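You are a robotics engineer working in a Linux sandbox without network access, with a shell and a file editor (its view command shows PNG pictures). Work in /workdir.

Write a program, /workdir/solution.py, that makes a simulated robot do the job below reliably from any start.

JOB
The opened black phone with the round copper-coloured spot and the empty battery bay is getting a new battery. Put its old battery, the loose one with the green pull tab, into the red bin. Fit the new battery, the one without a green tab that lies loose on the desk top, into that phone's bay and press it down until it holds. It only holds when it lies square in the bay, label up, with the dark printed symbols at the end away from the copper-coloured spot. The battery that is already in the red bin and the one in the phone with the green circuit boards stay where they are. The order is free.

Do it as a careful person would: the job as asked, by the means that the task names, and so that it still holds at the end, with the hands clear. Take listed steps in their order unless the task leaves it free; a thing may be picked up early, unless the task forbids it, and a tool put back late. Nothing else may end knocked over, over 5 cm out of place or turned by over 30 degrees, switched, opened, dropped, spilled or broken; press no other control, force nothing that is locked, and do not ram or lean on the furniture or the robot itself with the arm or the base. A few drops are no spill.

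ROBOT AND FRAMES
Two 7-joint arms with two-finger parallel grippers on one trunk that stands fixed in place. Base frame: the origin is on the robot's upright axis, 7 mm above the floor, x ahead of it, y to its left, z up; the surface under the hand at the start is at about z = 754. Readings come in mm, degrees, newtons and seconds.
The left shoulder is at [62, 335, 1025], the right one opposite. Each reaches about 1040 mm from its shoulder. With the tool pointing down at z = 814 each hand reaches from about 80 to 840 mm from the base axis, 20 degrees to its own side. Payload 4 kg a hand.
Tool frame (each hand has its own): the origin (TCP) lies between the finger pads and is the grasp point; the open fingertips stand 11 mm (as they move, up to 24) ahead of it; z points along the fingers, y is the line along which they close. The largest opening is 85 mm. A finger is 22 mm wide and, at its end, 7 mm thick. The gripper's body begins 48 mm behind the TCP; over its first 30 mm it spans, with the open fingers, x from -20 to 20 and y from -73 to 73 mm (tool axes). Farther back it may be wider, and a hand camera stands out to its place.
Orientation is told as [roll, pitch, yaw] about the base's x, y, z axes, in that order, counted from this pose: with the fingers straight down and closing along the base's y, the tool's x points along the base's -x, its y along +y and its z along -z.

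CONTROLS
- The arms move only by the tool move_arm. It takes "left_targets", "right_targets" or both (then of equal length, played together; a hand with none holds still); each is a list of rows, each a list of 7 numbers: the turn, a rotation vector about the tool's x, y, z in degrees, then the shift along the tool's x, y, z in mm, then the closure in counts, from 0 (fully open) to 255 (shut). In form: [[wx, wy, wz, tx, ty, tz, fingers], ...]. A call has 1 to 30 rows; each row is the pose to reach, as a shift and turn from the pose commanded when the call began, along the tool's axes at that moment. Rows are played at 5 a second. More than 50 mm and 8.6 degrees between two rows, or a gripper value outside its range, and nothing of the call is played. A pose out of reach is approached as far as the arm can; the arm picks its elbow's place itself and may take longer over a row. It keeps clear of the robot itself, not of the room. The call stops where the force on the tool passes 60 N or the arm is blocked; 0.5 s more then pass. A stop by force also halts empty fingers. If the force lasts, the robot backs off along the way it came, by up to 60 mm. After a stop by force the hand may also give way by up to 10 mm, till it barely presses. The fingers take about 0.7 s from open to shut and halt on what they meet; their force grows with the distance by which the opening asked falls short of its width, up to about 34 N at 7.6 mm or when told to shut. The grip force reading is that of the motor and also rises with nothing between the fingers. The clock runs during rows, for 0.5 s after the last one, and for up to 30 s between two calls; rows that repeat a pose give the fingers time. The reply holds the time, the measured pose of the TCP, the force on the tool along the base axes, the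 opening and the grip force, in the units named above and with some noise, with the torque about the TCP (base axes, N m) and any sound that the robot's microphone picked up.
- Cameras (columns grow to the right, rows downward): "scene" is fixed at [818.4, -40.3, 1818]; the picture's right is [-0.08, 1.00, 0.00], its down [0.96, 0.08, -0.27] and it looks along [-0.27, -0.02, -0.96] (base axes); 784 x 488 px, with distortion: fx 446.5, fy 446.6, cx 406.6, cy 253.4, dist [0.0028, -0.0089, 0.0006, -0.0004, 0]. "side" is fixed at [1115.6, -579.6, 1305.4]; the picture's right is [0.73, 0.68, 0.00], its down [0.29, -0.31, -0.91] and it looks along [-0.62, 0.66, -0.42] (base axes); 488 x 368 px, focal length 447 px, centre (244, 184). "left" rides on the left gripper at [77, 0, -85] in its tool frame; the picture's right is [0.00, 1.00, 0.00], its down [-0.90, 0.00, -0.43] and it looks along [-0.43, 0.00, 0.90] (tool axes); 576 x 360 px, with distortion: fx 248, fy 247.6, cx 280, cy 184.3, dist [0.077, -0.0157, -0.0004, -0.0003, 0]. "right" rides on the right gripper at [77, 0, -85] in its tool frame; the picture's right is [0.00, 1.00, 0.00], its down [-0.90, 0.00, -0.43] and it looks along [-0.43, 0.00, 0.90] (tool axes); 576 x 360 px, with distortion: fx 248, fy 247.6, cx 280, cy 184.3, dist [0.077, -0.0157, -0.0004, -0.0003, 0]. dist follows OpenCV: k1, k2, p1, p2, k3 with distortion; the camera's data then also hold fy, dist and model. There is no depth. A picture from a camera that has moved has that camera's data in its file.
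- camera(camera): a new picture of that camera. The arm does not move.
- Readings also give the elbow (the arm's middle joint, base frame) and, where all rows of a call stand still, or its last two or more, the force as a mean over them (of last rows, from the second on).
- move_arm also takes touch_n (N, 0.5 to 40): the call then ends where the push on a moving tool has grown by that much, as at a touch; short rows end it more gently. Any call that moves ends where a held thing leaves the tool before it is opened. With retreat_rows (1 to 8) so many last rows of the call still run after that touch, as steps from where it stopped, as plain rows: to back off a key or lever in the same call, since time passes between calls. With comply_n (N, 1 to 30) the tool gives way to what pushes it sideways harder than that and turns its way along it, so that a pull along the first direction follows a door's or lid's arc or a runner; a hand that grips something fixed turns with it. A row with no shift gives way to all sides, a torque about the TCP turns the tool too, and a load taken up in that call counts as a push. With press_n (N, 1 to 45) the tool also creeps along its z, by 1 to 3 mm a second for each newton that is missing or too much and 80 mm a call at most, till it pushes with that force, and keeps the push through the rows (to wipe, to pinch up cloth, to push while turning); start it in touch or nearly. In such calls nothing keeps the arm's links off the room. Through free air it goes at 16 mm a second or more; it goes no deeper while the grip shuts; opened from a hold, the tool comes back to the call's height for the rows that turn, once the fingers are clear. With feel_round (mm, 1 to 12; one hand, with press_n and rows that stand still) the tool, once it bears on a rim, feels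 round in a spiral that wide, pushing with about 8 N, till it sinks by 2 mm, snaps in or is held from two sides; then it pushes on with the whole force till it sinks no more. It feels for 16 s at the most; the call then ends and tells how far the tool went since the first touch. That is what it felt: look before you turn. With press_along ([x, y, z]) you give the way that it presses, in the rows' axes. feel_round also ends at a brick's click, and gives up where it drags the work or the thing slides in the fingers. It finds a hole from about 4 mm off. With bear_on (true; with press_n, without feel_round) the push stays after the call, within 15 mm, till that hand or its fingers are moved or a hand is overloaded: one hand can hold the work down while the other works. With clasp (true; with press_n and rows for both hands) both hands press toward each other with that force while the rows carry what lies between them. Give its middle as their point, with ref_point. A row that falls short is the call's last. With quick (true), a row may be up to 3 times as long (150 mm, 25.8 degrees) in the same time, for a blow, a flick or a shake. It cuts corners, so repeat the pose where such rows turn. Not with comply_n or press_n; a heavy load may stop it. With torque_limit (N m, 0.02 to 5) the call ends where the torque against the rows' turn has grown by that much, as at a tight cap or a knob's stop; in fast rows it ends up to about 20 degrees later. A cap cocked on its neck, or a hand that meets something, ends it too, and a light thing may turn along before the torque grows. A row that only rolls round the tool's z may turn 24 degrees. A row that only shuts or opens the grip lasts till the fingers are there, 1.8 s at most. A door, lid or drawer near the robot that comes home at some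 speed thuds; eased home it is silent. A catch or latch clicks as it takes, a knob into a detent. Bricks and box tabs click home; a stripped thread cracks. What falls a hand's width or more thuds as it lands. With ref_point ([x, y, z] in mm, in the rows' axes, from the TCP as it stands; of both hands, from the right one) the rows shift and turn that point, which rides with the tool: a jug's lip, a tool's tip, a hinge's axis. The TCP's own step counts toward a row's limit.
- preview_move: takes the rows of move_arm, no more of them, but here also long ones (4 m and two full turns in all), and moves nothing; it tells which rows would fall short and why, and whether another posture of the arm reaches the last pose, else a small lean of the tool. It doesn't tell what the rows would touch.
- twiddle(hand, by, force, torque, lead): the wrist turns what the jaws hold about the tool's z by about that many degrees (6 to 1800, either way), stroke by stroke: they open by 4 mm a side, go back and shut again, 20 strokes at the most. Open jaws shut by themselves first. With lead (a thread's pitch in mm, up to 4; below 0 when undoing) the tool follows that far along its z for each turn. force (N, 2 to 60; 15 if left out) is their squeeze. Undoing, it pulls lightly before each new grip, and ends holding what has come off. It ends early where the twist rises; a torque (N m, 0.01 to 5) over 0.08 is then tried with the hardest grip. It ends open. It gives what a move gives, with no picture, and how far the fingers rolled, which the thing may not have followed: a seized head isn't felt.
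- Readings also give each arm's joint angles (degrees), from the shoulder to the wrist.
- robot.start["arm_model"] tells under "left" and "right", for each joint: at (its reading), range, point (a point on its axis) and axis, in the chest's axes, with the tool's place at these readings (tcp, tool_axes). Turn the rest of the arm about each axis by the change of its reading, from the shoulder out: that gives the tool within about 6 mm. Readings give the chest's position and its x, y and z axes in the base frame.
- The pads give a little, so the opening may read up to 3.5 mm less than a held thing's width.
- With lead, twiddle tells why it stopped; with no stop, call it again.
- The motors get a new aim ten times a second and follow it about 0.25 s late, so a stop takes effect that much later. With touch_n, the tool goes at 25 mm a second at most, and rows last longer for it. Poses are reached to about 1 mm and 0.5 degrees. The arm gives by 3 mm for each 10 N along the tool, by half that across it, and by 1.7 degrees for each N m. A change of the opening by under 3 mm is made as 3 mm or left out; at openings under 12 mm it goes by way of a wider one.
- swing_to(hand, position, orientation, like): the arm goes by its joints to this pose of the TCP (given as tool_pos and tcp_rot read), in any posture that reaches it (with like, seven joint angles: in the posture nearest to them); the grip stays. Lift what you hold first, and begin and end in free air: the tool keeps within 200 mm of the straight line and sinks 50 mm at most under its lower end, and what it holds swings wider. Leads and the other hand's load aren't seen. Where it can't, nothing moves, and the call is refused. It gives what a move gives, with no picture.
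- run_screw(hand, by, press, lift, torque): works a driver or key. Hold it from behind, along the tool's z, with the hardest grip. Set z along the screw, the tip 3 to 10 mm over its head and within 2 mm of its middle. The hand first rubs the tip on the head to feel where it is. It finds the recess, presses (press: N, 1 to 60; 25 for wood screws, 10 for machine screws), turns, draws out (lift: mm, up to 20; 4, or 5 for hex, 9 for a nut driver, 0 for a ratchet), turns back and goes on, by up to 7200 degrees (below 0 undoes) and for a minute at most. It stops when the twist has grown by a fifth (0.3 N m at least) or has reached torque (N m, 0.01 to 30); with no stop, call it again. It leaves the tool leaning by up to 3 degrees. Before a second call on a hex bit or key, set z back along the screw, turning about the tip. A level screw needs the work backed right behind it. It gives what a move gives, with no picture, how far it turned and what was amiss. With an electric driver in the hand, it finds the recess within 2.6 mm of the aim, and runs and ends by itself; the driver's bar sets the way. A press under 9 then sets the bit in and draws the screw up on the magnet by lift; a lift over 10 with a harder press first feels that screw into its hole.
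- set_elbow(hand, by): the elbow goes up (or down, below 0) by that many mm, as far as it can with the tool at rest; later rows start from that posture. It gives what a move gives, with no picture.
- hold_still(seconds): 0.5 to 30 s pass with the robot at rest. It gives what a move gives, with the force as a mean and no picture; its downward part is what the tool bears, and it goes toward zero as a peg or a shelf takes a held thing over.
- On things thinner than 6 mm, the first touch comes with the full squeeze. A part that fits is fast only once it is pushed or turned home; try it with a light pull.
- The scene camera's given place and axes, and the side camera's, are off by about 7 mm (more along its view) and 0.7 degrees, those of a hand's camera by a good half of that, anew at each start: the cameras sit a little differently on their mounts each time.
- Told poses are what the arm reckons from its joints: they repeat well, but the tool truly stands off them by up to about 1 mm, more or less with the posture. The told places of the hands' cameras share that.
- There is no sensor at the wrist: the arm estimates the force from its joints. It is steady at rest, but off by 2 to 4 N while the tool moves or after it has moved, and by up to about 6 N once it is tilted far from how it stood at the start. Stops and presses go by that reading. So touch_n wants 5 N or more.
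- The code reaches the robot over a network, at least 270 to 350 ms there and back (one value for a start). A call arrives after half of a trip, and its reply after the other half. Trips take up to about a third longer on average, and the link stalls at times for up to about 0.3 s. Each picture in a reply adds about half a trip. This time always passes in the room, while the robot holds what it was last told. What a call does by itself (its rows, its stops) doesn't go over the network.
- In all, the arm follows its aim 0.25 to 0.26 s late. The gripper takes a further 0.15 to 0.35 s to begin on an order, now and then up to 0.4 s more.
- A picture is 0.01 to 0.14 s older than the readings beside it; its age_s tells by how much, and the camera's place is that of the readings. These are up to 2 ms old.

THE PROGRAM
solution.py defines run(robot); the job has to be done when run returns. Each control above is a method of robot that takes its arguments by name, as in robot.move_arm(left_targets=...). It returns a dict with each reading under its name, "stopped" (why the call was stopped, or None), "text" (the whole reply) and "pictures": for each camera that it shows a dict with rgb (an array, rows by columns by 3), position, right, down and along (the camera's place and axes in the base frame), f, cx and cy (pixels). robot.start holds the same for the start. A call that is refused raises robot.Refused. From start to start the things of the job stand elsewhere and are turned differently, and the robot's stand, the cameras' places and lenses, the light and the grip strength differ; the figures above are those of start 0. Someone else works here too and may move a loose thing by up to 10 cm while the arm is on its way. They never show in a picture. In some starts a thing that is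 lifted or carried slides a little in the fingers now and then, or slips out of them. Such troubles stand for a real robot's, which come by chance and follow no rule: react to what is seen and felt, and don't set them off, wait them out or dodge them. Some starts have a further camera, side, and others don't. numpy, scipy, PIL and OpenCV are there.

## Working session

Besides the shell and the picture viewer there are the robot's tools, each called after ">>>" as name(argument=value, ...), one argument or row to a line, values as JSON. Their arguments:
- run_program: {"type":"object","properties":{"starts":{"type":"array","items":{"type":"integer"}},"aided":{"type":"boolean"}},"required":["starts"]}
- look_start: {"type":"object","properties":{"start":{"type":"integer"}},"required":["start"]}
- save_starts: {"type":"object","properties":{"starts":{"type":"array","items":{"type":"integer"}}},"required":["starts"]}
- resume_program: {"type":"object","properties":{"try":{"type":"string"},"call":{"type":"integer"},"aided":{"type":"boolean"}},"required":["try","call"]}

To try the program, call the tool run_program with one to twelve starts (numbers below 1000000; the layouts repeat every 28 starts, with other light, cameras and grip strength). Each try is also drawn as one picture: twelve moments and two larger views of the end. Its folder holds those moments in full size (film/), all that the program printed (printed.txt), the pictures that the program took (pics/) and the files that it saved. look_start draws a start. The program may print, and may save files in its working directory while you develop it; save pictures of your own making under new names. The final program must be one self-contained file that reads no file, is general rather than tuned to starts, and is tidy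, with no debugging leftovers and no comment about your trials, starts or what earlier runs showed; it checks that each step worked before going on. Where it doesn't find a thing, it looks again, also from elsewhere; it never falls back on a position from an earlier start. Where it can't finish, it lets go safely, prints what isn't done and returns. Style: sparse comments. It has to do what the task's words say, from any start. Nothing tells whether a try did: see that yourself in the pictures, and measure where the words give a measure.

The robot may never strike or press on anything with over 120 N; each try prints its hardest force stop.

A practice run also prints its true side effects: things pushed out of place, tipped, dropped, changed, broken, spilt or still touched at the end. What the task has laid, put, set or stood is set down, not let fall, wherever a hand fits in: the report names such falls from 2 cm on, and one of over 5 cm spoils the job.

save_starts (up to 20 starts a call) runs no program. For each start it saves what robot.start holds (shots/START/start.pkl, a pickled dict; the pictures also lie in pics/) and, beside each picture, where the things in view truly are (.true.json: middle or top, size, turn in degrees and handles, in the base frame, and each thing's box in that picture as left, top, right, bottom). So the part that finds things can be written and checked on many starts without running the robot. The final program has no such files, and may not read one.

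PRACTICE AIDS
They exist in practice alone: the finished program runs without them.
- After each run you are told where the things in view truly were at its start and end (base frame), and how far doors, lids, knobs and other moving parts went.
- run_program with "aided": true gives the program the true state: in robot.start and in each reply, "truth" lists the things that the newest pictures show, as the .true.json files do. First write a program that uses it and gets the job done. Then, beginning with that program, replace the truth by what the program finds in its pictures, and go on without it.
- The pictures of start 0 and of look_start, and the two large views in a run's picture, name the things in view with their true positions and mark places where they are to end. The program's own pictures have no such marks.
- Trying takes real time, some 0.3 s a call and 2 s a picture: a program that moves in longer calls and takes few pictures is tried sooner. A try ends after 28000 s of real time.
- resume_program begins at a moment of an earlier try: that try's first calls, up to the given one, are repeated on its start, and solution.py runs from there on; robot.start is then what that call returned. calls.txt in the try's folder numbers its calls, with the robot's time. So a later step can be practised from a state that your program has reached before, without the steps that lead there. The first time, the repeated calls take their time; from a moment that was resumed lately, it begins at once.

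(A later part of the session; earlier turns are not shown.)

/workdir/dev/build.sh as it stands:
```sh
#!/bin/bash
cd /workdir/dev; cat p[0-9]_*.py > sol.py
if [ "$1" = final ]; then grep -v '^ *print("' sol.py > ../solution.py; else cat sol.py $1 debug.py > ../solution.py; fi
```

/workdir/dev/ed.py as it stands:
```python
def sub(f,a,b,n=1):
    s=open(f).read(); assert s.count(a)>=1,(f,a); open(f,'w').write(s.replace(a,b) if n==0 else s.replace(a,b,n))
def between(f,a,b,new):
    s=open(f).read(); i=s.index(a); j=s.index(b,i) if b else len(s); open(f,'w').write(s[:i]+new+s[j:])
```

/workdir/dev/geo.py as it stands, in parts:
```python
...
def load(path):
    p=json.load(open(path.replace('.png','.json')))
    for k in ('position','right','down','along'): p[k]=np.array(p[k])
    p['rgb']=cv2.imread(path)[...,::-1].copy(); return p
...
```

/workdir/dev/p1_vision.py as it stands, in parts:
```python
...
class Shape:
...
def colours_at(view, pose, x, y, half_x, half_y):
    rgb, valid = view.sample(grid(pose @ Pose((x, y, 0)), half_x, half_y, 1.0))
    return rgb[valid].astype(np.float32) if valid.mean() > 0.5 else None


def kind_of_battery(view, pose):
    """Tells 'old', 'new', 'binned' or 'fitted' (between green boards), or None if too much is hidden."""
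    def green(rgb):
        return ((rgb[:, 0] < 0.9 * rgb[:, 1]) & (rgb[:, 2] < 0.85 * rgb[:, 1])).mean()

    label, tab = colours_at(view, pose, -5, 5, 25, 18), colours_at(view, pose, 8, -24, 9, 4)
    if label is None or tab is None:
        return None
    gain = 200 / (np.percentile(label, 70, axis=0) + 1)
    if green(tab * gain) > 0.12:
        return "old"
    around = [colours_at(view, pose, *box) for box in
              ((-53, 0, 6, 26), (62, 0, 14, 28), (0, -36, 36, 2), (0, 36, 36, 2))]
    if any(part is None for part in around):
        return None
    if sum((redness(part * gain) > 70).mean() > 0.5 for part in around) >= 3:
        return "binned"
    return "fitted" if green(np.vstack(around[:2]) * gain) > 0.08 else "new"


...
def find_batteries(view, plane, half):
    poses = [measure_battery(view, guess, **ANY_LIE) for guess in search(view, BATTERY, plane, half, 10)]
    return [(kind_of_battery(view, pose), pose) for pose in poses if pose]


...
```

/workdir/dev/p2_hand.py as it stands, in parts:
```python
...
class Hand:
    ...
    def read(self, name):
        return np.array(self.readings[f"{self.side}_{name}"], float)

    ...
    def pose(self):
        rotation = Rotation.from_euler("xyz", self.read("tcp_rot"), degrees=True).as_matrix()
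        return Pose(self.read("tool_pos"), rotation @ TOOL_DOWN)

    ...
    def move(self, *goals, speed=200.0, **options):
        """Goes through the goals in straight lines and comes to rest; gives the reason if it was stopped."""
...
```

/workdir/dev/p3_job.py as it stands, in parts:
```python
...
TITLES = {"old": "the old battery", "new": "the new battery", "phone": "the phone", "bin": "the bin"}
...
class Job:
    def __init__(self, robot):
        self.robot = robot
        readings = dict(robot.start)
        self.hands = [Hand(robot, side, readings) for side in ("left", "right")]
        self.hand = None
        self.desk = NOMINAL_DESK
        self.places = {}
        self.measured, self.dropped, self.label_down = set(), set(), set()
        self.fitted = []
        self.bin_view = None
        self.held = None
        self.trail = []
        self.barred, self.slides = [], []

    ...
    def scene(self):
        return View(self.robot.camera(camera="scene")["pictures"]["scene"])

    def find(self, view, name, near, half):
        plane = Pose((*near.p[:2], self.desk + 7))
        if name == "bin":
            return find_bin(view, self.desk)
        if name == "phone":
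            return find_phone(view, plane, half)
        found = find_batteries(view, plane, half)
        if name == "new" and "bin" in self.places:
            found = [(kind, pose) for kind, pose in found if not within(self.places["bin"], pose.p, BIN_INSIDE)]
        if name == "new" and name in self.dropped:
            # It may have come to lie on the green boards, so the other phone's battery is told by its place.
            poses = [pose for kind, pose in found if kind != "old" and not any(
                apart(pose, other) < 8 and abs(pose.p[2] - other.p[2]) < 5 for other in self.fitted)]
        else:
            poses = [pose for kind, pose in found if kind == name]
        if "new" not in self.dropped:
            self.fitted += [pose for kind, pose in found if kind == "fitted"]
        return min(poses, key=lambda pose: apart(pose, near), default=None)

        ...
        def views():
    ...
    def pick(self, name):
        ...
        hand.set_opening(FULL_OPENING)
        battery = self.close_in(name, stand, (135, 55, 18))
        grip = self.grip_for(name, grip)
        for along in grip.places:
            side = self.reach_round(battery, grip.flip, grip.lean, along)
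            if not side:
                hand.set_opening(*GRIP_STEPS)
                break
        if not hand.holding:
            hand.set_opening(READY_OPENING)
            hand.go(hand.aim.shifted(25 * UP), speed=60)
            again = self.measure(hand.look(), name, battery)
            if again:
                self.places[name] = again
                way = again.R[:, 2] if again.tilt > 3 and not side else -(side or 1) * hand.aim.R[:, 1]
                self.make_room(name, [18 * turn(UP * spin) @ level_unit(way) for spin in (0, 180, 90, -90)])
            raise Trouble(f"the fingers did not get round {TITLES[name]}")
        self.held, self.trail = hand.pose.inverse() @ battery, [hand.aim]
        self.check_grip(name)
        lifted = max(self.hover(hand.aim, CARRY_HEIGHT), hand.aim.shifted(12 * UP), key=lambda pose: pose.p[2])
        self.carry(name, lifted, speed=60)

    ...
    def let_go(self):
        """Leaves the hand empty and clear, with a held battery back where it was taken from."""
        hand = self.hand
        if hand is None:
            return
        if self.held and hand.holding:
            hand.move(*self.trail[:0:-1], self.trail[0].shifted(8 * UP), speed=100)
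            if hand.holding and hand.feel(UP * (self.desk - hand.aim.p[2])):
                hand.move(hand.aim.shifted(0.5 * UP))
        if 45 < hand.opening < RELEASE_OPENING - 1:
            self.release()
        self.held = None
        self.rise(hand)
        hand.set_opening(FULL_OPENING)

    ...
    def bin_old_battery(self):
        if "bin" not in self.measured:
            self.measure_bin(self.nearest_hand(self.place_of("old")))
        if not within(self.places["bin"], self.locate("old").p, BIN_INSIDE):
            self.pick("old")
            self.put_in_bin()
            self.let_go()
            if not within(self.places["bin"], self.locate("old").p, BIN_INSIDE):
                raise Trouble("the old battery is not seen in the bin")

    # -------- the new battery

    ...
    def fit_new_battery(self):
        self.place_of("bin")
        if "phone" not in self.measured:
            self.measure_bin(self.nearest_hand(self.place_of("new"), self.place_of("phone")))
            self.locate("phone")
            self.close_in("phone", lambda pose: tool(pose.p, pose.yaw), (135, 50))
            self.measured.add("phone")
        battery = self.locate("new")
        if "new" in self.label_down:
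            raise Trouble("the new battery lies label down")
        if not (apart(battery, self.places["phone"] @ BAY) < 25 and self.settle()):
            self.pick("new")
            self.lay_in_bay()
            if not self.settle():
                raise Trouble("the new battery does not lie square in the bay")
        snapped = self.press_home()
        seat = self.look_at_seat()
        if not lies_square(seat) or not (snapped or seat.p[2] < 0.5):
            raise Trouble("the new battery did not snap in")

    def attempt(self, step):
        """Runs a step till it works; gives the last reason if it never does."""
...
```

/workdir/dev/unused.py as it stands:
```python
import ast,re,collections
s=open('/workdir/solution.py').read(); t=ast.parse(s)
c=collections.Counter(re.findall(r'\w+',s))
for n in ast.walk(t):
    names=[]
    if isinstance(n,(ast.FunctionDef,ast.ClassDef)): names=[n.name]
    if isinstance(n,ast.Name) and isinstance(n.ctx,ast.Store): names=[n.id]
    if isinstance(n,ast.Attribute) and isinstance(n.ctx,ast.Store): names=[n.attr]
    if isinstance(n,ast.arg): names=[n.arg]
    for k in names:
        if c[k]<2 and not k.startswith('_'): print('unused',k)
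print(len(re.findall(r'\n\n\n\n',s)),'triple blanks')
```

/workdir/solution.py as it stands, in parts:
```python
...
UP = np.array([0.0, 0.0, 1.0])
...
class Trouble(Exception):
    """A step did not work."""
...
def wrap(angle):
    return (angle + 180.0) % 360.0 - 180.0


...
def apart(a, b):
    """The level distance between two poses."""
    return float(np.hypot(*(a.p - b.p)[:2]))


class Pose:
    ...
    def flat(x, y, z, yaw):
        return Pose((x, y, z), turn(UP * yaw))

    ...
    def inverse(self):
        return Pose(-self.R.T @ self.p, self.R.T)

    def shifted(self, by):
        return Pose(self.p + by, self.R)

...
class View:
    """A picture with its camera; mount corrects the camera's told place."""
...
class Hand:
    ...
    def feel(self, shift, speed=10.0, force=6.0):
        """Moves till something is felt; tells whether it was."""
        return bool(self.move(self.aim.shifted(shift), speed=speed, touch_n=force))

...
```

View /tmp/m.png

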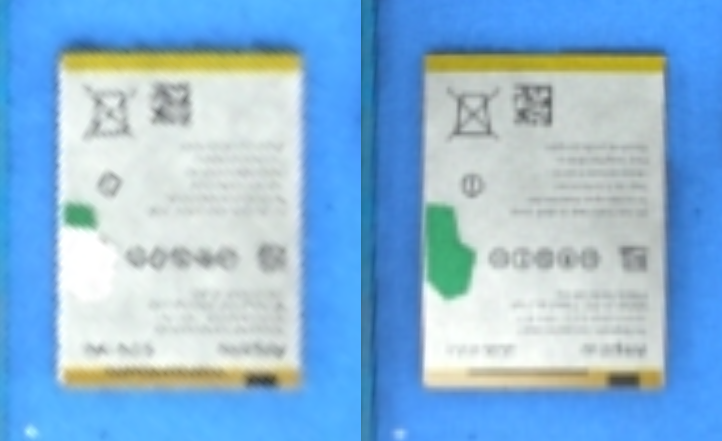

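```bash
cd /workdir/dev && python3 - <<'EOF'
from ed import *
f='p1_vision.py'
between(f,"    label, tab = colours_at(","    around = [",'''    label, flap, root = (colours_at(view, pose, *box) for box in ((-5, 5, 25, 18), (8, -24, 9, 4), (-1.5, -25, 2, 2)))
    if label is None or flap is None or root is None:
        return None
    gain = 200 / (np.percentile(label, 70, axis=0) + 1)
    # The tab's glossy flap can glare white, so its root counts too.
    if green(flap * gain) > 0.12 or green(root * gain) > 0.5:
        return "old"
''')
f='p3_job.py'
sub(f,"        self.held = None\n        self.trail = []\n","        self.cargo, self.held, self.trail = None, None, []\n")
sub(f,"        self.held, self.trail = hand.pose.inverse() @ battery, [hand.aim]\n","        self.cargo, self.held, self.trail = name, hand.pose.inverse() @ battery, [hand.aim]\n")
sub(f,'''                hand.move(hand.aim.shifted(0.5 * UP))
''','''                hand.move(hand.aim.shifted(0.5 * UP))
            self.places[self.cargo] = hand.pose @ self.held
            self.dropped.add(self.cargo)
''')
s=open('p2_hand.py').read(); open('p2_hand.py','w').write(s.rstrip('\n')+'\n\n')
EOF
./build.sh final; python3 unused.py; python3 - <<'EOF'
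import re
s=open('/workdir/solution.py').read()
for m in re.finditer(r'\n\n\n\n',s): print(repr(s[m.start()-40:m.end()+40]))
EOF
cat > kt.py <<'EOF'
from dv import *
import collections,os
C=collections.Counter()
for d in sorted(glob.glob('/workdir/runs/03[567]_*'))+sorted(glob.glob('/workdir/runs/020_*')):
    f=[x for x in sorted(glob.glob(d+'/pics/*scene.png')) if not os.path.basename(x).startswith('000')][0]
    v=View(load(f)); r=find_batteries(v,Pose((580,0,767)),380)
    key=tuple(sorted((str(k),int(p.p[0]>620)) for k,p in r)); C[key]+=1
    if [k for k,_ in key].count('old')!=1 or [k for k,_ in key].count('new')!=1: print(d,r)
for k,n in C.items(): print(n,k)
V=views('039_start35'); print(kind_of_battery(V[96],Pose.flat(524.57,153.21,772.85,1)))
EOF
python3 kt.py
```

```text
0 triple blanks
33 (('binned', 1), ('fitted', 0), ('new', 1), ('old', 0))
4 (('fitted', 0), ('new', 1), ('old', 0))
old
```

```bash
cd /workdir/dev && python3 - <<'EOF'
from ed import *
f='p3_job.py'
between(f,"            if hand.holding and hand.feel(UP","        if 45 < hand.opening",'''            if not hand.holding:
                self.dropped.add(self.cargo)
            elif hand.feel(UP * (self.desk - hand.aim.p[2])):
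                hand.move(hand.aim.shifted(0.5 * UP))
            self.places[self.cargo] = hand.pose @ self.held
''')
sub(f,'''abs(pose.p[2] - other.p[2]) < 5 for other in self.fitted)]
''','''abs(pose.p[2] - other.p[2]) < 5 for other in self.fitted)]
            poses = [pose for pose in poses if not any(
                apart(pose, other) < 40 and abs(wrap(pose.yaw - other.yaw)) < 30 for other in self.fitted)] or poses
''')
sub(f,'''            raise Trouble("the new battery did not snap in")
''','''            raise Trouble("the new battery did not snap in")
        print(f"Done: {TITLES['new']} lies square in the bay and {'has snapped in' if snapped else 'is flush'}")
''')
sub(f,'''                raise Trouble("the old battery is not seen in the bin")
''','''                raise Trouble("the old battery is not seen in the bin")
        print(f"Done: {TITLES['old']} lies in the bin")
''')
EOF
./build.sh final; python3 unused.py; awk 'length>120' ../solution.py; grep -n 'print(' ../solution.py; cd .. && python3 -c "import solution"; rm -rf __pycache__
```

```text
0 triple blanks
1204:        print(f"Done: {TITLES['old']} lies in the bin")
1287:        print(f"Done: {TITLES['new']} lies square in the bay and {'has snapped in' if snapped else 'is flush'}")
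1300:                print(f"Retry: {trouble}")
1315:            print(f"Not done: {lack}: {reason}")
```

>>> run_program(
  starts=[53,54,55,1008,2017,3026,4035,5044,6053,7062,8071,9080],
)

```text
start 53: the program ran to its end; ended at 496 s after 255 calls; force stops 0; side effects: none; picture: runs/040_start53/film.png
truly, at the start (base frame, mm): green-tab battery middle [482.0, 122.0, 766.0], turned -93.0 degrees; red battery bin middle [785.0, -106.0, 829.0], turned -94.0 degrees; opened black phone middle [356.0, -4.0, 770.0], turned -34.0 degrees; spirit bottle cap middle [566.0, 204.0, 869.0], turned -93.0 degrees; needle cap middle [454.0, -295.0, 881.0], turned -93.0 degrees; glass spirit bottle middle [566.0, 204.0, 818.0], turned -93.0 degrees; green battery pull tab middle [488.0, 98.0, 769.0], turned to 7.9 degrees (shut 0.0, open 150.0); needle bottle middle [454.0, -295.0, 818.0], turned -93.0 degrees; board cover middle [386.0, 42.0, 773.0], turned -34.0 degrees; precision screwdriver middle [454.0, -28.0, 773.0], turned -65.0 degrees; cased phone middle [404.0, 230.0, 768.0], turned -106.0 degrees; blue opening pick middle [560.0, 4.0, 767.0], turned 7.0 degrees; SIM tray middle [404.0, -51.0, 768.0], turned -38.0 degrees; charging port middle [517.0, -43.0, 768.0], turned -89.0 degrees; tweezer leg middle [350.0, -227.0, 771.0], turned to -0.0 degrees (shut 0.0, open 4.0); steel tweezers middle [356.0, -220.0, 771.0], turned -71.0 degrees
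truly, at the end (base frame, mm): green-tab battery middle [688.0, -114.0, 812.0], turned -114.0 degrees; red battery bin middle [785.0, -106.0, 829.0], turned -94.0 degrees; opened black phone middle [357.0, -3.0, 770.0], turned -33.0 degrees; needle cap middle [454.0, -295.0, 881.0], turned -93.0 degrees; needle bottle middle [454.0, -295.0, 818.0], turned -93.0 degrees; spirit bottle cap middle [566.0, 204.0, 869.0], turned -93.0 degrees; grey phone case middle [418.0, 338.0, 769.0], turned -88.0 degrees; orange toothbrush middle [407.0, -321.0, 776.0], turned 85.0 degrees; board holder jaw middle [566.0, -309.0, 793.0], slid to -0.0 (shut 0.0, open 26.0); boom lamp switch middle [629.0, -472.0, 838.0], turned to -12.0 degrees (shut -12.0, open 12.0); blue opening pick middle [409.0, -345.0, 767.0], turned 107.0 degrees; blue opening pick middle [470.0, -399.0, 764.0], turned -53.0 degrees; left mouse button middle [578.0, 329.0, 783.0], slid to -0.0 (shut 0.0, open 1.0); round board holder middle [560.0, -309.0, 783.0], turned -93.0 degrees; computer mouse middle [555.0, 306.0, 779.0], turned -65.0 degrees; mouse wheel middle [583.0, 318.0, 783.0], turned to -0.0 degrees (shut 0.0, open 360.0)
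truly, parts that move: green battery pull tab turns from 0 (shut) to 150 (open) degrees: 7.9 at the start, 1.7 to 7.9 on the way, 2.1 at the end; tweezer leg turns from 0 (shut) to 4 (open) degrees: -0 at the start, -0 to -0 on the way, -0 at the end; left mouse button slides from 0 (shut) to 1 (open) mm: -0 at the start, -0 to -0 on the way, -0 at the end; mouse wheel turns from 0 (shut) to 360 (open) degrees: -0 at the start, -0 to -0 on the way, -0 at the end; right mouse button slides from 0 (shut) to 1 (open) mm: -0 at the start, -0 to -0 on the way, -0 at the end; board holder jaw slides from 0 (shut) to 26 (open) mm: -0 at the start, -0 to -0 on the way, -0 at the end; boom lamp switch turns from -12 (shut) to 12 (open) degrees: -12 at the start, -12 to -12 on the way, -12 at the end; precision screwdriver swivel cap turns from 0 (shut) to 360 (open) degrees: -0 at the start, -0 to -0 on the way, -0 at the end
Retry: the new battery slipped out of the fingers
Retry: the new battery slipped out of the fingers
Retry: the new battery slipped out of the fingers
Done: the new battery lies square in the bay and has snapped in
Retry: the old battery slipped out of the fingers
Retry: the old battery slipped out of the fingers
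Retry: the old battery slipped out of the fingers
Done: the old battery lies in the bin

start 54: the program ran to its end; ended at 443 s after 237 calls; force stops 0; side effects: none; picture: runs/040_start54/film.png
truly, at the start (base frame, mm): green-tab battery middle [517.0, 152.0, 768.0], turned -92.0 degrees; red battery bin middle [825.0, -71.0, 831.0], turned -93.0 degrees; opened black phone middle [394.0, 24.0, 772.0], turned -32.0 degrees; needle cap middle [497.0, -266.0, 884.0], turned -92.0 degrees; spirit bottle cap middle [600.0, 235.0, 871.0], turned -92.0 degrees; needle bottle middle [497.0, -266.0, 820.0], turned -92.0 degrees; grey back shell middle [421.0, -97.0, 772.0], turned -80.0 degrees; steel tweezers middle [398.0, -193.0, 773.0], turned -70.0 degrees; tweezer leg middle [392.0, -200.0, 773.0], turned to -0.0 degrees (shut 0.0, open 4.0); silicone repair mat middle [476.0, -115.0, 769.0], turned -92.0 degrees; board cover middle [423.0, 70.0, 775.0], turned -32.0 degrees; glass spirit bottle middle [600.0, 235.0, 820.0], turned -92.0 degrees; cased phone middle [437.0, 258.0, 771.0], turned -104.0 degrees; flat pry tool middle [380.0, -241.0, 770.0], turned -66.0 degrees; green battery pull tab middle [523.0, 128.0, 771.0], turned to 7.9 degrees (shut 0.0, open 150.0); precision screwdriver swivel cap middle [518.0, -53.0, 776.0], turned to -0.0 degrees (shut 0.0, open 360.0)
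truly, at the end (base frame, mm): green-tab battery middle [756.0, -97.0, 774.0], turned -93.0 degrees; red battery bin middle [825.0, -72.0, 831.0], turned -93.0 degrees; opened black phone middle [395.0, 24.0, 772.0], turned -32.0 degrees; needle cap middle [497.0, -266.0, 884.0], turned -92.0 degrees; spirit bottle cap middle [600.0, 235.0, 871.0], turned -92.0 degrees; needle bottle middle [497.0, -266.0, 820.0], turned -92.0 degrees; grey phone case middle [449.0, 366.0, 771.0], turned -87.0 degrees; orange toothbrush middle [451.0, -293.0, 779.0], turned 86.0 degrees; heat plate middle [461.0, -521.0, 808.0], turned -92.0 degrees; blue opening pick middle [454.0, -317.0, 769.0], turned 108.0 degrees; glue tube middle [373.0, -363.0, 773.0], turned -95.0 degrees; blue opening pick middle [515.0, -370.0, 767.0], turned -52.0 degrees; wipe sachet middle [379.0, -312.0, 770.0], turned -91.0 degrees; white phone plug middle [365.0, 320.0, 768.0], turned 91.0 degrees; cased phone middle [437.0, 258.0, 771.0], turned -104.0 degrees; glass spirit bottle middle [600.0, 235.0, 820.0], turned -92.0 degrees
truly, parts that move: tweezer leg turns from 0 (shut) to 4 (open) degrees: -0 at the start, -0 to -0 on the way, -0 at the end; green battery pull tab turns from 0 (shut) to 150 (open) degrees: 7.9 at the start, 3.8 to 7.9 on the way, 3.8 at the end; precision screwdriver swivel cap turns from 0 (shut) to 360 (open) degrees: -0 at the start, -0 to -0 on the way, -0 at the end; left mouse button slides from 0 (shut) to 1 (open) mm: -0 at the start, -0 to -0 on the way, -0 at the end; mouse wheel turns from 0 (shut) to 360 (open) degrees: -0 at the start, -0 to -0 on the way, -0 at the end; pad Enter key slides from 0 (shut) to 2 (open) mm: -0 at the start, -0 to -0 on the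 way, -0 at the end; pad plus key slides from 0 (shut) to 2 (open) mm: -0 at the start, -0 to -0 on the way, -0 at the end; pad minus key slides from 0 (shut) to 2 (open) mm: -0 at the start, -0 to -0 on the way, -0 at the end
Done: the new battery lies square in the bay and has snapped in
Retry: the old battery slipped out of the fingers
Retry: the old battery slipped out of the fingers
Retry: the old battery slipped out of the fingers
Retry: the old battery slipped out of the fingers
Retry: the old battery slipped out of the fingers
Done: the old battery lies in the bin

start 55: the program ran to its end; ended at 468 s after 256 calls; force stops 0; side effects: none; picture: runs/040_start55/film.png
truly, at the start (base frame, mm): green-tab battery middle [517.0, 105.0, 768.0], turned -96.0 degrees; red battery bin middle [808.0, -138.0, 830.0], turned -97.0 degrees; opened black phone middle [385.0, -14.0, 772.0], turned -36.0 degrees; needle cap middle [468.0, -310.0, 883.0], turned -96.0 degrees; needle bottle middle [468.0, -310.0, 820.0], turned -96.0 degrees; steel tweezers middle [374.0, -231.0, 773.0], turned -74.0 degrees; tweezer leg middle [367.0, -238.0, 773.0], turned to -0.0 degrees (shut 0.0, open 4.0); flat pry tool middle [353.0, -277.0, 770.0], turned -70.0 degrees; grey back shell middle [403.0, -136.0, 772.0], turned -84.0 degrees; orange toothbrush middle [420.0, -334.0, 778.0], turned 82.0 degrees; silicone repair mat middle [457.0, -158.0, 768.0], turned -96.0 degrees; earpiece speaker middle [524.0, -248.0, 769.0], turned -97.0 degrees; earpiece speaker middle [530.0, -196.0, 769.0], turned -102.0 degrees; blue opening pick middle [421.0, -358.0, 769.0], turned 104.0 degrees; wipe sachet middle [347.0, -348.0, 769.0], turned -95.0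 degrees; precision screwdriver swivel cap middle [503.0, -100.0, 775.0], turned to -0.0 degrees (shut 0.0, open 360.0)
truly, at the end (base frame, mm): green-tab battery middle [779.0, -155.0, 776.0], turned -131.0 degrees; red battery bin middle [808.0, -139.0, 830.0], turned -97.0 degrees; opened black phone middle [385.0, -14.0, 772.0], turned -36.0 degrees; needle cap middle [468.0, -310.0, 883.0], turned -96.0 degrees; needle bottle middle [468.0, -310.0, 820.0], turned -96.0 degrees; orange toothbrush middle [420.0, -334.0, 778.0], turned 82.0 degrees; spirit bottle cap middle [605.0, 183.0, 871.0], turned -96.0 degrees; grey phone case middle [464.0, 324.0, 770.0], turned -91.0 degrees; board holder jaw middle [579.0, -330.0, 794.0], slid to -0.0 (shut 0.0, open 26.0); blue opening pick middle [421.0, -358.0, 769.0], turned 104.0 degrees; blue opening pick middle [478.0, -415.0, 766.0], turned -56.0 degrees; round board holder middle [573.0, -329.0, 785.0], turned -96.0 degrees; boom lamp switch middle [634.0, -496.0, 840.0], turned to -12.0 degrees (shut -12.0, open 12.0); wipe sachet middle [347.0, -348.0, 769.0], turned -95.0 degrees; glue tube middle [338.0, -399.0, 773.0], turned -99.0 degrees; white phone plug middle [376.0, 284.0, 768.0], turned 87.0 degrees
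truly, parts that move: tweezer leg turns from 0 (shut) to 4 (open) degrees: -0 at the start, -0 to -0 on the way, -0 at the end; precision screwdriver swivel cap turns from 0 (shut) to 360 (open) degrees: -0 at the start, -0 to -0 on the way, -0 at the end; board holder jaw slides from 0 (shut) to 26 (open) mm: -0 at the start, -0 to -0 on the way, -0 at the end; boom lamp switch turns from -12 (shut) to 12 (open) degrees: -12 at the start, -12 to -12 on the way, -12 at the end; green battery pull tab turns from 0 (shut) to 150 (open) degrees: 7.9 at the start, 7.2 to 7.9 on the way, 7.2 at the end; pad Enter key slides from 0 (shut) to 2 (open) mm: -0 at the start, -0 to -0 on the way, -0 at the end; pad plus key slides from 0 (shut) to 2 (open) mm: -0 at the start, -0 to -0 on the way, -0 at the end; pad minus key slides from 0 (shut) to 2 (open) mm: -0 at the start, -0 to -0 on the way, -0 at the end
Retry: the new battery slipped out of the fingers
Retry: the new battery slipped out of the fingers
Retry: the new battery slipped out of the fingers
Retry: the fingers did not get round the new battery
Done: the new battery lies square in the bay and has snapped in
Done: the old battery lies in the bin

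start 1008: the program ran to its end; ended at 1274 s after 497 calls; force stops 0; side effects: none; picture: runs/040_start1008/film.png
truly, at the start (base frame, mm): green-tab battery middle [509.0, 153.0, 763.0], turned -87.0 degrees; red battery bin middle [834.0, -42.0, 825.0], turned -88.0 degrees; opened black phone middle [397.0, 15.0, 766.0], turned -27.0 degrees; needle cap middle [525.0, -264.0, 878.0], turned -87.0 degrees; spirit bottle cap middle [584.0, 244.0, 866.0], turned -87.0 degrees; needle bottle middle [525.0, -264.0, 814.0], turned -87.0 degrees; grey back shell middle [434.0, -103.0, 767.0], turned -75.0 degrees; steel tweezers middle [420.0, -201.0, 767.0], turned -65.0 degrees; tweezer leg middle [415.0, -209.0, 767.0], turned to -0.0 degrees (shut 0.0, open 4.0); silicone repair mat middle [491.0, -116.0, 763.0], turned -87.0 degrees; flat pry tool middle [407.0, -250.0, 764.0], turned -61.0 degrees; speaker cover middle [366.0, -46.0, 769.0], turned -27.0 degrees; SIM card middle [444.0, -35.0, 764.0], turned -32.0 degrees; precision screwdriver swivel cap middle [527.0, -51.0, 770.0], turned to -0.0 degrees (shut 0.0, open 360.0); SIM tray middle [449.0, -27.0, 764.0], turned -32.0 degrees; earpiece speaker middle [569.0, -142.0, 764.0], turned -94.0 degrees
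truly, at the end (base frame, mm): green-tab battery middle [674.0, -63.0, 792.0], turned -123.0 degrees; red battery bin middle [835.0, -42.0, 825.0], turned -88.0 degrees; opened black phone middle [397.0, 15.0, 766.0], turned -27.0 degrees; needle cap middle [525.0, -264.0, 878.0], turned -87.0 degrees; spirit bottle cap middle [584.0, 244.0, 866.0], turned -87.0 degrees; needle bottle middle [525.0, -264.0, 814.0], turned -87.0 degrees; grey phone case middle [422.0, 361.0, 765.0], turned -82.0 degrees; glue tube middle [410.0, -373.0, 768.0], turned -90.0 degrees; orange toothbrush middle [481.0, -296.0, 773.0], turned 91.0 degrees; blue opening pick middle [486.0, -319.0, 763.0], turned 113.0 degrees; wipe sachet middle [412.0, -321.0, 764.0], turned -86.0 degrees; heat plate middle [512.0, -522.0, 802.0], turned -87.0 degrees; glass spirit bottle middle [584.0, 244.0, 814.0], turned -87.0 degrees; computer mouse middle [562.0, 343.0, 776.0], turned -59.0 degrees; left mouse button middle [582.0, 369.0, 780.0], slid to -0.0 (shut 0.0, open 1.0); mouse wheel middle [588.0, 359.0, 779.0], turned to -0.0 degrees (shut 0.0, open 360.0)
truly, parts that move: tweezer leg turns from 0 (shut) to 4 (open) degrees: -0 at the start, -0 to -0 on the way, -0 at the end; precision screwdriver swivel cap turns from 0 (shut) to 360 (open) degrees: -0 at the start, -0 to -0 on the way, -0 at the end; left mouse button slides from 0 (shut) to 1 (open) mm: -0 at the start, -0 to -0 on the way, -0 at the end; mouse wheel turns from 0 (shut) to 360 (open) degrees: -0 at the start, -0 to -0 on the way, -0 at the end; pad Enter key slides from 0 (shut) to 2 (open) mm: -0 at the start, -0 to -0 on the way, -0 at the end; pad plus key slides from 0 (shut) to 2 (open) mm: -0 at the start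, -0 to -0 on the way, -0 at the end; pad minus key slides from 0 (shut) to 2 (open) mm: -0 at the start, -0 to -0 on the way, -0 at the end; pad 3 key slides from 0 (shut) to 2 (open) mm: -0 at the start, -0 to -0 on the way, -0 at the end
Done: the new battery lies square in the bay and has snapped in
Retry: the old battery slipped out of the fingers
Retry: the old battery slipped out of the fingers
Retry: the old battery was not found
Retry: the old battery was not found
Retry: the old battery was not found
Retry: the old battery was not found
Retry: the old battery was not found
Not done: the old battery is not in the bin: the old battery was not found

start 2017: the program ran to its end; ended at 399 s after 209 calls; force stops 0; side effects: none; picture: runs/040_start2017/film.png
truly, at the start (base frame, mm): green-tab battery middle [513.0, 133.0, 765.0], turned -93.0 degrees; red battery bin middle [819.0, -92.0, 827.0], turned -94.0 degrees; opened black phone middle [389.0, 6.0, 769.0], turned -33.0 degrees; spirit bottle cap middle [597.0, 216.0, 868.0], turned -93.0 degrees; cased phone middle [434.0, 240.0, 767.0], turned -105.0 degrees; glass spirit bottle middle [597.0, 216.0, 817.0], turned -93.0 degrees; green battery pull tab middle [519.0, 109.0, 768.0], turned to 7.9 degrees (shut 0.0, open 150.0); board cover middle [419.0, 52.0, 771.0], turned -33.0 degrees; white phone plug middle [362.0, 302.0, 765.0], turned 90.0 degrees; grey phone case middle [447.0, 348.0, 767.0], turned -88.0 degrees; needle cap middle [491.0, -284.0, 880.0], turned -93.0 degrees; computer mouse middle [584.0, 317.0, 778.0], turned -65.0 degrees; right mouse button middle [616.0, 319.0, 782.0], slid to -0.0 (shut 0.0, open 1.0); precision screwdriver middle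 [487.0, -17.0, 771.0], turned -65.0 degrees; mouse wheel middle [611.0, 330.0, 782.0], turned to -0.0 degrees (shut 0.0, open 360.0); left mouse button middle [606.0, 341.0, 782.0], slid to -0.0 (shut 0.0, open 1.0)
truly, at the end (base frame, mm): green-tab battery middle [781.0, -80.0, 771.0], turned -53.0 degrees; red battery bin middle [818.0, -93.0, 827.0], turned -93.0 degrees; opened black phone middle [390.0, 6.0, 769.0], turned -33.0 degrees; needle cap middle [491.0, -284.0, 880.0], turned -93.0 degrees; needle bottle middle [491.0, -284.0, 817.0], turned -93.0 degrees; spirit bottle cap middle [597.0, 216.0, 868.0], turned -93.0 degrees; grey phone case middle [447.0, 348.0, 767.0], turned -88.0 degrees; orange toothbrush middle [444.0, -311.0, 775.0], turned 85.0 degrees; blue opening pick middle [447.0, -335.0, 766.0], turned 107.0 degrees; glue tube middle [366.0, -381.0, 770.0], turned -96.0 degrees; blue opening pick middle [508.0, -389.0, 763.0], turned -53.0 degrees; wipe sachet middle [372.0, -330.0, 766.0], turned -92.0 degrees; heat plate middle [453.0, -540.0, 804.0], turned -93.0 degrees; board holder jaw middle [603.0, -297.0, 791.0], slid to -0.0 (shut 0.0, open 26.0); white phone plug middle [362.0, 302.0, 765.0], turned 90.0 degrees; computer mouse middle [584.0, 317.0, 778.0], turned -65.0 degrees
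truly, parts that move: green battery pull tab turns from 0 (shut) to 150 (open) degrees: 7.9 at the start, 4.5 to 7.9 on the way, 4.7 at the end; right mouse button slides from 0 (shut) to 1 (open) mm: -0 at the start, -0 to -0 on the way, -0 at the end; mouse wheel turns from 0 (shut) to 360 (open) degrees: -0 at the start, -0 to -0 on the way, -0 at the end; left mouse button slides from 0 (shut) to 1 (open) mm: -0 at the start, -0 to -0 on the way, -0 at the end; record book cover turns from 0 (shut) to 185 (open) degrees: -0 at the start, -0 to -0 on the way, -0 at the end; board holder jaw slides from 0 (shut) to 26 (open) mm: -0 at the start, -0 to -0 on the way, -0 at the end; precision screwdriver swivel cap turns from 0 (shut) to 360 (open) degrees: -0 at the start, -0 to -0 on the way, -0 at the end; pad plus key slides from 0 (shut) to 2 (open) mm: -0 at the start, -0 to -0 on the way, -0 at the end
Retry: the new battery slipped out of the fingers
Done: the new battery lies square in the bay and has snapped in
Retry: the old battery slipped out of the fingers
Done: the old battery lies in the bin

start 3026: the program ran to its end; ended at 268 s after 142 calls; force stops 0; side effects: none; picture: runs/040_start3026/film.png
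truly, at the start (base frame, mm): green-tab battery middle [535.0, 158.0, 753.0], turned -87.0 degrees; red battery bin middle [860.0, -38.0, 815.0], turned -88.0 degrees; opened black phone middle [423.0, 19.0, 756.0], turned -27.0 degrees; spirit bottle cap middle [610.0, 248.0, 856.0], turned -87.0 degrees; board cover middle [448.0, 68.0, 759.0], turned -27.0 degrees; green battery pull tab middle [543.0, 134.0, 756.0], turned to 7.9 degrees (shut 0.0, open 150.0); cased phone middle [446.0, 257.0, 755.0], turned -100.0 degrees; glass spirit bottle middle [610.0, 248.0, 805.0], turned -87.0 degrees; precision screwdriver middle [523.0, 5.0, 759.0], turned -59.0 degrees; SIM tray middle [475.0, -22.0, 754.0], turned -32.0 degrees; SIM card middle [471.0, -30.0, 754.0], turned -32.0 degrees; speaker cover middle [392.0, -41.0, 759.0], turned -27.0 degrees; white phone plug middle [369.0, 312.0, 753.0], turned 96.0 degrees; precision screwdriver swivel cap middle [554.0, -46.0, 760.0], turned to -0.0 degrees (shut 0.0, open 360.0); blue opening pick middle [625.0, 49.0, 754.0], turned 13.0 degrees; grey phone case middle [449.0, 366.0, 755.0], turned -82.0 degrees
truly, at the end (base frame, mm): green-tab battery middle [835.0, -59.0, 761.0], turned -122.0 degrees; red battery bin middle [861.0, -38.0, 815.0], turned -88.0 degrees; opened black phone middle [424.0, 20.0, 756.0], turned -27.0 degrees; needle cap middle [551.0, -260.0, 868.0], turned -87.0 degrees; spirit bottle cap middle [610.0, 248.0, 856.0], turned -87.0 degrees; needle bottle middle [551.0, -260.0, 805.0], turned -87.0 degrees; grey phone case middle [449.0, 366.0, 755.0], turned -82.0 degrees; glue tube middle [436.0, -368.0, 758.0], turned -90.0 degrees; wipe sachet middle [438.0, -317.0, 754.0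], turned -86.0 degrees; orange toothbrush middle [507.0, -291.0, 763.0], turned 91.0 degrees; blue opening pick middle [512.0, -314.0, 754.0], turned 113.0 degrees; heat plate middle [537.0, -518.0, 792.0], turned -87.0 degrees; heat plate dial middle [422.0, -535.0, 788.0], turned to 0.0 degrees (shut 0.0, open 240.0); white phone plug middle [369.0, 312.0, 753.0], turned 96.0 degrees; cased phone middle [446.0, 257.0, 755.0], turned -100.0 degrees; glass spirit bottle middle [610.0, 248.0, 805.0], turned -87.0 degrees
truly, parts that move: green battery pull tab turns from 0 (shut) to 150 (open) degrees: 7.9 at the start, 7.3 to 7.9 on the way, 7.3 at the end; precision screwdriver swivel cap turns from 0 (shut) to 360 (open) degrees: -0 at the start, -0 to -0 on the way, -0 at the end; left mouse button slides from 0 (shut) to 1 (open) mm: -0 at the start, -0 to -0 on the way, -0 at the end; mouse wheel turns from 0 (shut) to 360 (open) degrees: -0 at the start, -0 to -0 on the way, -0 at the end; right mouse button slides from 0 (shut) to 1 (open) mm: -0 at the start, -0 to -0 on the way, -0 at the end; record book cover turns from 0 (shut) to 185 (open) degrees: -0 at the start, -0 to -0 on the way, -0 at the end; heat plate dial turns from 0 (shut) to 240 (open) degrees: 0 at the start, 0 to 0 on the way, 0 at the end; pad Enter key slides from 0 (shut) to 2 (open) mm: -0 at the start, -0 to -0 on the way, -0 at the end
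Done: the new battery lies square in the bay and has snapped in
Done: the old battery lies in the bin

start 4035: the program ran to its end; ended at 255 s after 139 calls; force stops 0; side effects: none; picture: runs/040_start4035/film.png
truly, at the start (base frame, mm): green-tab battery middle [497.0, 156.0, 766.0], turned -92.0 degrees; red battery bin middle [805.0, -66.0, 829.0], turned -93.0 degrees; opened black phone middle [374.0, 27.0, 770.0], turned -32.0 degrees; needle cap middle [478.0, -261.0, 882.0], turned -92.0 degrees; spirit bottle cap middle [580.0, 240.0, 869.0], turned -92.0 degrees; needle bottle middle [478.0, -261.0, 818.0], turned -92.0 degrees; glass spirit bottle middle [580.0, 240.0, 818.0], turned -92.0 degrees; cased phone middle [417.0, 262.0, 769.0], turned -104.0 degrees; tweezer leg middle [373.0, -197.0, 771.0], turned to -0.0 degrees (shut 0.0, open 4.0); steel tweezers middle [378.0, -189.0, 771.0], turned -70.0 degrees; green battery pull tab middle [504.0, 132.0, 769.0], turned to 7.9 degrees (shut 0.0, open 150.0); board cover middle [404.0, 73.0, 773.0], turned -32.0 degrees; flat pry tool middle [361.0, -237.0, 768.0], turned -66.0 degrees; orange toothbrush middle [432.0, -289.0, 777.0], turned 86.0 degrees; grey back shell middle [402.0, -93.0, 770.0], turned -80.0 degrees; silicone repair mat middle [456.0, -111.0, 767.0], turned -92.0 degrees
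truly, at the end (base frame, mm): green-tab battery middle [777.0, -83.0, 775.0], turned -132.0 degrees; red battery bin middle [805.0, -67.0, 829.0], turned -93.0 degrees; opened black phone middle [375.0, 28.0, 770.0], turned -32.0 degrees; needle cap middle [478.0, -261.0, 882.0], turned -92.0 degrees; spirit bottle cap middle [580.0, 240.0, 869.0], turned -92.0 degrees; needle bottle middle [478.0, -261.0, 818.0], turned -92.0 degrees; grey phone case middle [429.0, 370.0, 769.0], turned -87.0 degrees; heat plate middle [442.0, -517.0, 806.0], turned -92.0 degrees; orange toothbrush middle [432.0, -289.0, 777.0], turned 86.0 degrees; blue opening pick middle [435.0, -313.0, 767.0], turned 108.0 degrees; blue opening pick middle [496.0, -366.0, 765.0], turned -52.0 degrees; glass spirit bottle middle [580.0, 240.0, 818.0], turned -92.0 degrees; boom lamp switch middle [657.0, -435.0, 838.0], turned to -12.0 degrees (shut -12.0, open 12.0); glue tube middle [354.0, -360.0, 771.0], turned -95.0 degrees; computer mouse middle [567.0, 341.0, 779.0], turned -64.0 degrees; left mouse button middle [589.0, 365.0, 784.0], slid to -0.0 (shut 0.0, open 1.0)
truly, parts that move: tweezer leg turns from 0 (shut) to 4 (open) degrees: -0 at the start, -0 to -0 on the way, -0 at the end; green battery pull tab turns from 0 (shut) to 150 (open) degrees: 7.9 at the start, 7.2 to 7.9 on the way, 7.2 at the end; left mouse button slides from 0 (shut) to 1 (open) mm: -0 at the start, -0 to -0 on the way, -0 at the end; mouse wheel turns from 0 (shut) to 360 (open) degrees: -0 at the start, -0 to -0 on the way, -0 at the end; right mouse button slides from 0 (shut) to 1 (open) mm: -0 at the start, -0 to -0 on the way, -0 at the end; precision screwdriver swivel cap turns from 0 (shut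) to 360 (open) degrees: -0 at the start, -0 to -0 on the way, -0 at the end; pad plus key slides from 0 (shut) to 2 (open) mm: -0 at the start, -0 to -0 on the way, -0 at the end; pad Enter key slides from 0 (shut) to 2 (open) mm: -0 at the start, -0 to -0 on the way, -0 at the end
Done: the new battery lies square in the bay and has snapped in
Done: the old battery lies in the bin

start 5044: the program ran to its end; ended at 266 s after 135 calls; force stops 0; side effects: none; picture: runs/040_start5044/film.png
truly, at the start (base frame, mm): green-tab battery middle [514.0, 200.0, 768.0], turned -87.0 degrees; red battery bin middle [839.0, 3.0, 830.0], turned -88.0 degrees; opened black phone middle [402.0, 62.0, 771.0], turned -28.0 degrees; needle cap middle [529.0, -218.0, 883.0], turned -87.0 degrees; spirit bottle cap middle [590.0, 290.0, 871.0], turned -87.0 degrees; needle bottle middle [529.0, -218.0, 820.0], turned -87.0 degrees; board cover middle [427.0, 110.0, 774.0], turned -28.0 degrees; green battery pull tab middle [522.0, 177.0, 771.0], turned to 7.9 degrees (shut 0.0, open 150.0); tweezer leg middle [419.0, -161.0, 773.0], turned to -0.0 degrees (shut 0.0, open 4.0); steel tweezers middle [424.0, -154.0, 773.0], turned -65.0 degrees; glass spirit bottle middle [590.0, 290.0, 820.0], turned -87.0 degrees; cased phone middle [425.0, 299.0, 770.0], turned -100.0 degrees; flat pry tool middle [410.0, -202.0, 770.0], turned -61.0 degrees; orange toothbrush middle [485.0, -249.0, 778.0], turned 91.0 degrees; precision screwdriver middle [501.0, 48.0, 774.0], turned -60.0 degrees; SIM tray middle [454.0, 20.0, 769.0], turned -32.0 degrees
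truly, at the end (base frame, mm): green-tab battery middle [812.0, -16.0, 776.0], turned -128.0 degrees; red battery bin middle [839.0, 3.0, 830.0], turned -88.0 degrees; opened black phone middle [403.0, 63.0, 771.0], turned -28.0 degrees; spirit bottle cap middle [590.0, 290.0, 871.0], turned -87.0 degrees; needle cap middle [529.0, -218.0, 883.0], turned -87.0 degrees; heat plate middle [514.0, -475.0, 807.0], turned -87.0 degrees; glass spirit bottle middle [590.0, 290.0, 820.0], turned -87.0 degrees; heat plate dial middle [399.0, -493.0, 803.0], turned to 0.0 degrees (shut 0.0, open 240.0); glue tube middle [414.0, -325.0, 773.0], turned -90.0 degrees; grey phone case middle [429.0, 408.0, 770.0], turned -83.0 degrees; needle bottle middle [529.0, -218.0, 820.0], turned -87.0 degrees; cased phone middle [425.0, 299.0, 770.0], turned -100.0 degrees; wipe sachet middle [415.0, -274.0, 769.0], turned -86.0 degrees; computer mouse middle [569.0, 390.0, 781.0], turned -60.0 degrees; blue opening pick middle [490.0, -272.0, 769.0], turned 113.0 degrees; orange toothbrush middle [485.0, -249.0, 778.0], turned 91.0 degrees
truly, parts that move: green battery pull tab turns from 0 (shut) to 150 (open) degrees: 7.9 at the start, 7.2 to 7.9 on the way, 7.2 at the end; tweezer leg turns from 0 (shut) to 4 (open) degrees: -0 at the start, -0 to -0 on the way, -0 at the end; left mouse button slides from 0 (shut) to 1 (open) mm: -0 at the start, -0 to -0 on the way, -0 at the end; mouse wheel turns from 0 (shut) to 360 (open) degrees: -0 at the start, -0 to -0 on the way, -0 at the end; right mouse button slides from 0 (shut) to 1 (open) mm: -0 at the start, -0 to -0 on the way, -0 at the end; heat plate dial turns from 0 (shut) to 240 (open) degrees: 0 at the start, 0 to 0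 on the way, 0 at the end; precision screwdriver swivel cap turns from 0 (shut) to 360 (open) degrees: -0 at the start, -0 to -0 on the way, -0 at the end; pad plus key slides from 0 (shut) to 2 (open) mm: -0 at the start, -0 to -0 on the way, -0 at the end
Done: the new battery lies square in the bay and has snapped in
Done: the old battery lies in the bin

start 6053: the program ran to its end; ended at 265 s after 135 calls; force stops 0; side effects: none; picture: runs/040_start6053/film.png
truly, at the start (base frame, mm): green-tab battery middle [487.0, 116.0, 756.0], turned -94.0 degrees; red battery bin middle [788.0, -115.0, 819.0], turned -95.0 degrees; opened black phone middle [361.0, -9.0, 760.0], turned -34.0 degrees; needle cap middle [456.0, -301.0, 871.0], turned -94.0 degrees; needle bottle middle [456.0, -301.0, 808.0], turned -94.0 degrees; grey back shell middle [384.0, -130.0, 760.0], turned -82.0 degrees; steel tweezers middle [358.0, -226.0, 761.0], turned -72.0 degrees; silicone repair mat middle [438.0, -149.0, 757.0], turned -94.0 degrees; tweezer leg middle [352.0, -233.0, 761.0], turned to -0.0 degrees (shut 0.0, open 4.0); earpiece speaker middle [513.0, -184.0, 757.0], turned -100.0 degrees; flat pry tool middle [340.0, -273.0, 758.0], turned -68.0 degrees; precision screwdriver swivel cap middle [482.0, -89.0, 763.0], turned to -0.0 degrees (shut 0.0, open 360.0); earpiece speaker middle [509.0, -236.0, 757.0], turned -94.0 degrees; orange toothbrush middle [409.0, -327.0, 766.0], turned 84.0 degrees; shield can middle [545.0, -191.0, 757.0], turned -101.0 degrees; SIM card middle [402.0, -63.0, 757.0], turned -39.0 degrees
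truly, at the end (base frame, mm): green-tab battery middle [759.0, -132.0, 764.0], turned -134.0 degrees; red battery bin middle [788.0, -115.0, 819.0], turned -95.0 degrees; opened black phone middle [361.0, -9.0, 760.0], turned -34.0 degrees; needle cap middle [456.0, -301.0, 871.0], turned -94.0 degrees; needle bottle middle [456.0, -301.0, 808.0], turned -94.0 degrees; spirit bottle cap middle [572.0, 197.0, 859.0], turned -94.0 degrees; grey phone case middle [425.0, 332.0, 759.0], turned -89.0 degrees; orange toothbrush middle [409.0, -327.0, 766.0], turned 84.0 degrees; board holder jaw middle [567.0, -316.0, 783.0], slid to -0.0 (shut 0.0, open 26.0); blue opening pick middle [411.0, -351.0, 757.0], turned 106.0 degrees; boom lamp switch middle [629.0, -480.0, 828.0], turned to -12.0 degrees (shut -12.0, open 12.0); blue opening pick middle [471.0, -406.0, 754.0], turned -54.0 degrees; round board holder middle [562.0, -316.0, 773.0], turned -94.0 degrees; left mouse button middle [584.0, 322.0, 773.0], slid to -0.0 (shut 0.0, open 1.0); computer mouse middle [562.0, 299.0, 769.0], turned -66.0 degrees; mouse wheel middle [589.0, 311.0, 773.0], turned to -0.0 degrees (shut 0.0, open 360.0)
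truly, parts that move: tweezer leg turns from 0 (shut) to 4 (open) degrees: -0 at the start, -0 to -0 on the way, -0 at the end; precision screwdriver swivel cap turns from 0 (shut) to 360 (open) degrees: -0 at the start, -0 to -0 on the way, -0 at the end; left mouse button slides from 0 (shut) to 1 (open) mm: -0 at the start, -0 to -0 on the way, -0 at the end; mouse wheel turns from 0 (shut) to 360 (open) degrees: -0 at the start, -0 to -0 on the way, -0 at the end; right mouse button slides from 0 (shut) to 1 (open) mm: -0 at the start, -0 to -0 on the way, -0 at the end; board holder jaw slides from 0 (shut) to 26 (open) mm: -0 at the start, -0 to -0 on the way, -0 at the end; boom lamp switch turns from -12 (shut) to 12 (open) degrees: -12 at the start, -12 to -12 on the way, -12 at the end; pad plus key slides from 0 (shut) to 2 (open) mm: -0 at the start, -0 to -0 on the way, -0 at the end
Done: the new battery lies square in the bay and has snapped in
Done: the old battery lies in the bin

start 7062: the program ran to its end; ended at 489 s after 259 calls; force stops 0; side effects: none; picture: runs/040_start7062/film.png
truly, at the start (base frame, mm): green-tab battery middle [502.0, 183.0, 769.0], turned -90.0 degrees; red battery bin middle [820.0, -25.0, 832.0], turned -91.0 degrees; opened black phone middle [385.0, 49.0, 773.0], turned -30.0 degrees; needle cap middle [501.0, -235.0, 885.0], turned -90.0 degrees; spirit bottle cap middle [581.0, 270.0, 872.0], turned -90.0 degrees; needle bottle middle [501.0, -235.0, 821.0], turned -90.0 degrees; phone side key middle [415.0, 246.0, 772.0], slid to -0.0 (shut 0.0, open 1.0); cased phone middle [417.0, 286.0, 772.0], turned -102.0 degrees; tweezer leg middle [393.0, -174.0, 774.0], turned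 to -0.0 degrees (shut 0.0, open 4.0); steel tweezers middle [399.0, -167.0, 774.0], turned -68.0 degrees; flat pry tool middle [384.0, -215.0, 771.0], turned -64.0 degrees; glass spirit bottle middle [581.0, 270.0, 821.0], turned -90.0 degrees; orange toothbrush middle [456.0, -264.0, 780.0], turned 88.0 degrees; board cover middle [412.0, 97.0, 776.0], turned -30.0 degrees; grey back shell middle [418.0, -70.0, 774.0], turned -78.0 degrees; green battery pull tab middle [510.0, 159.0, 773.0], turned to 7.9 degrees (shut 0.0, open 150.0)
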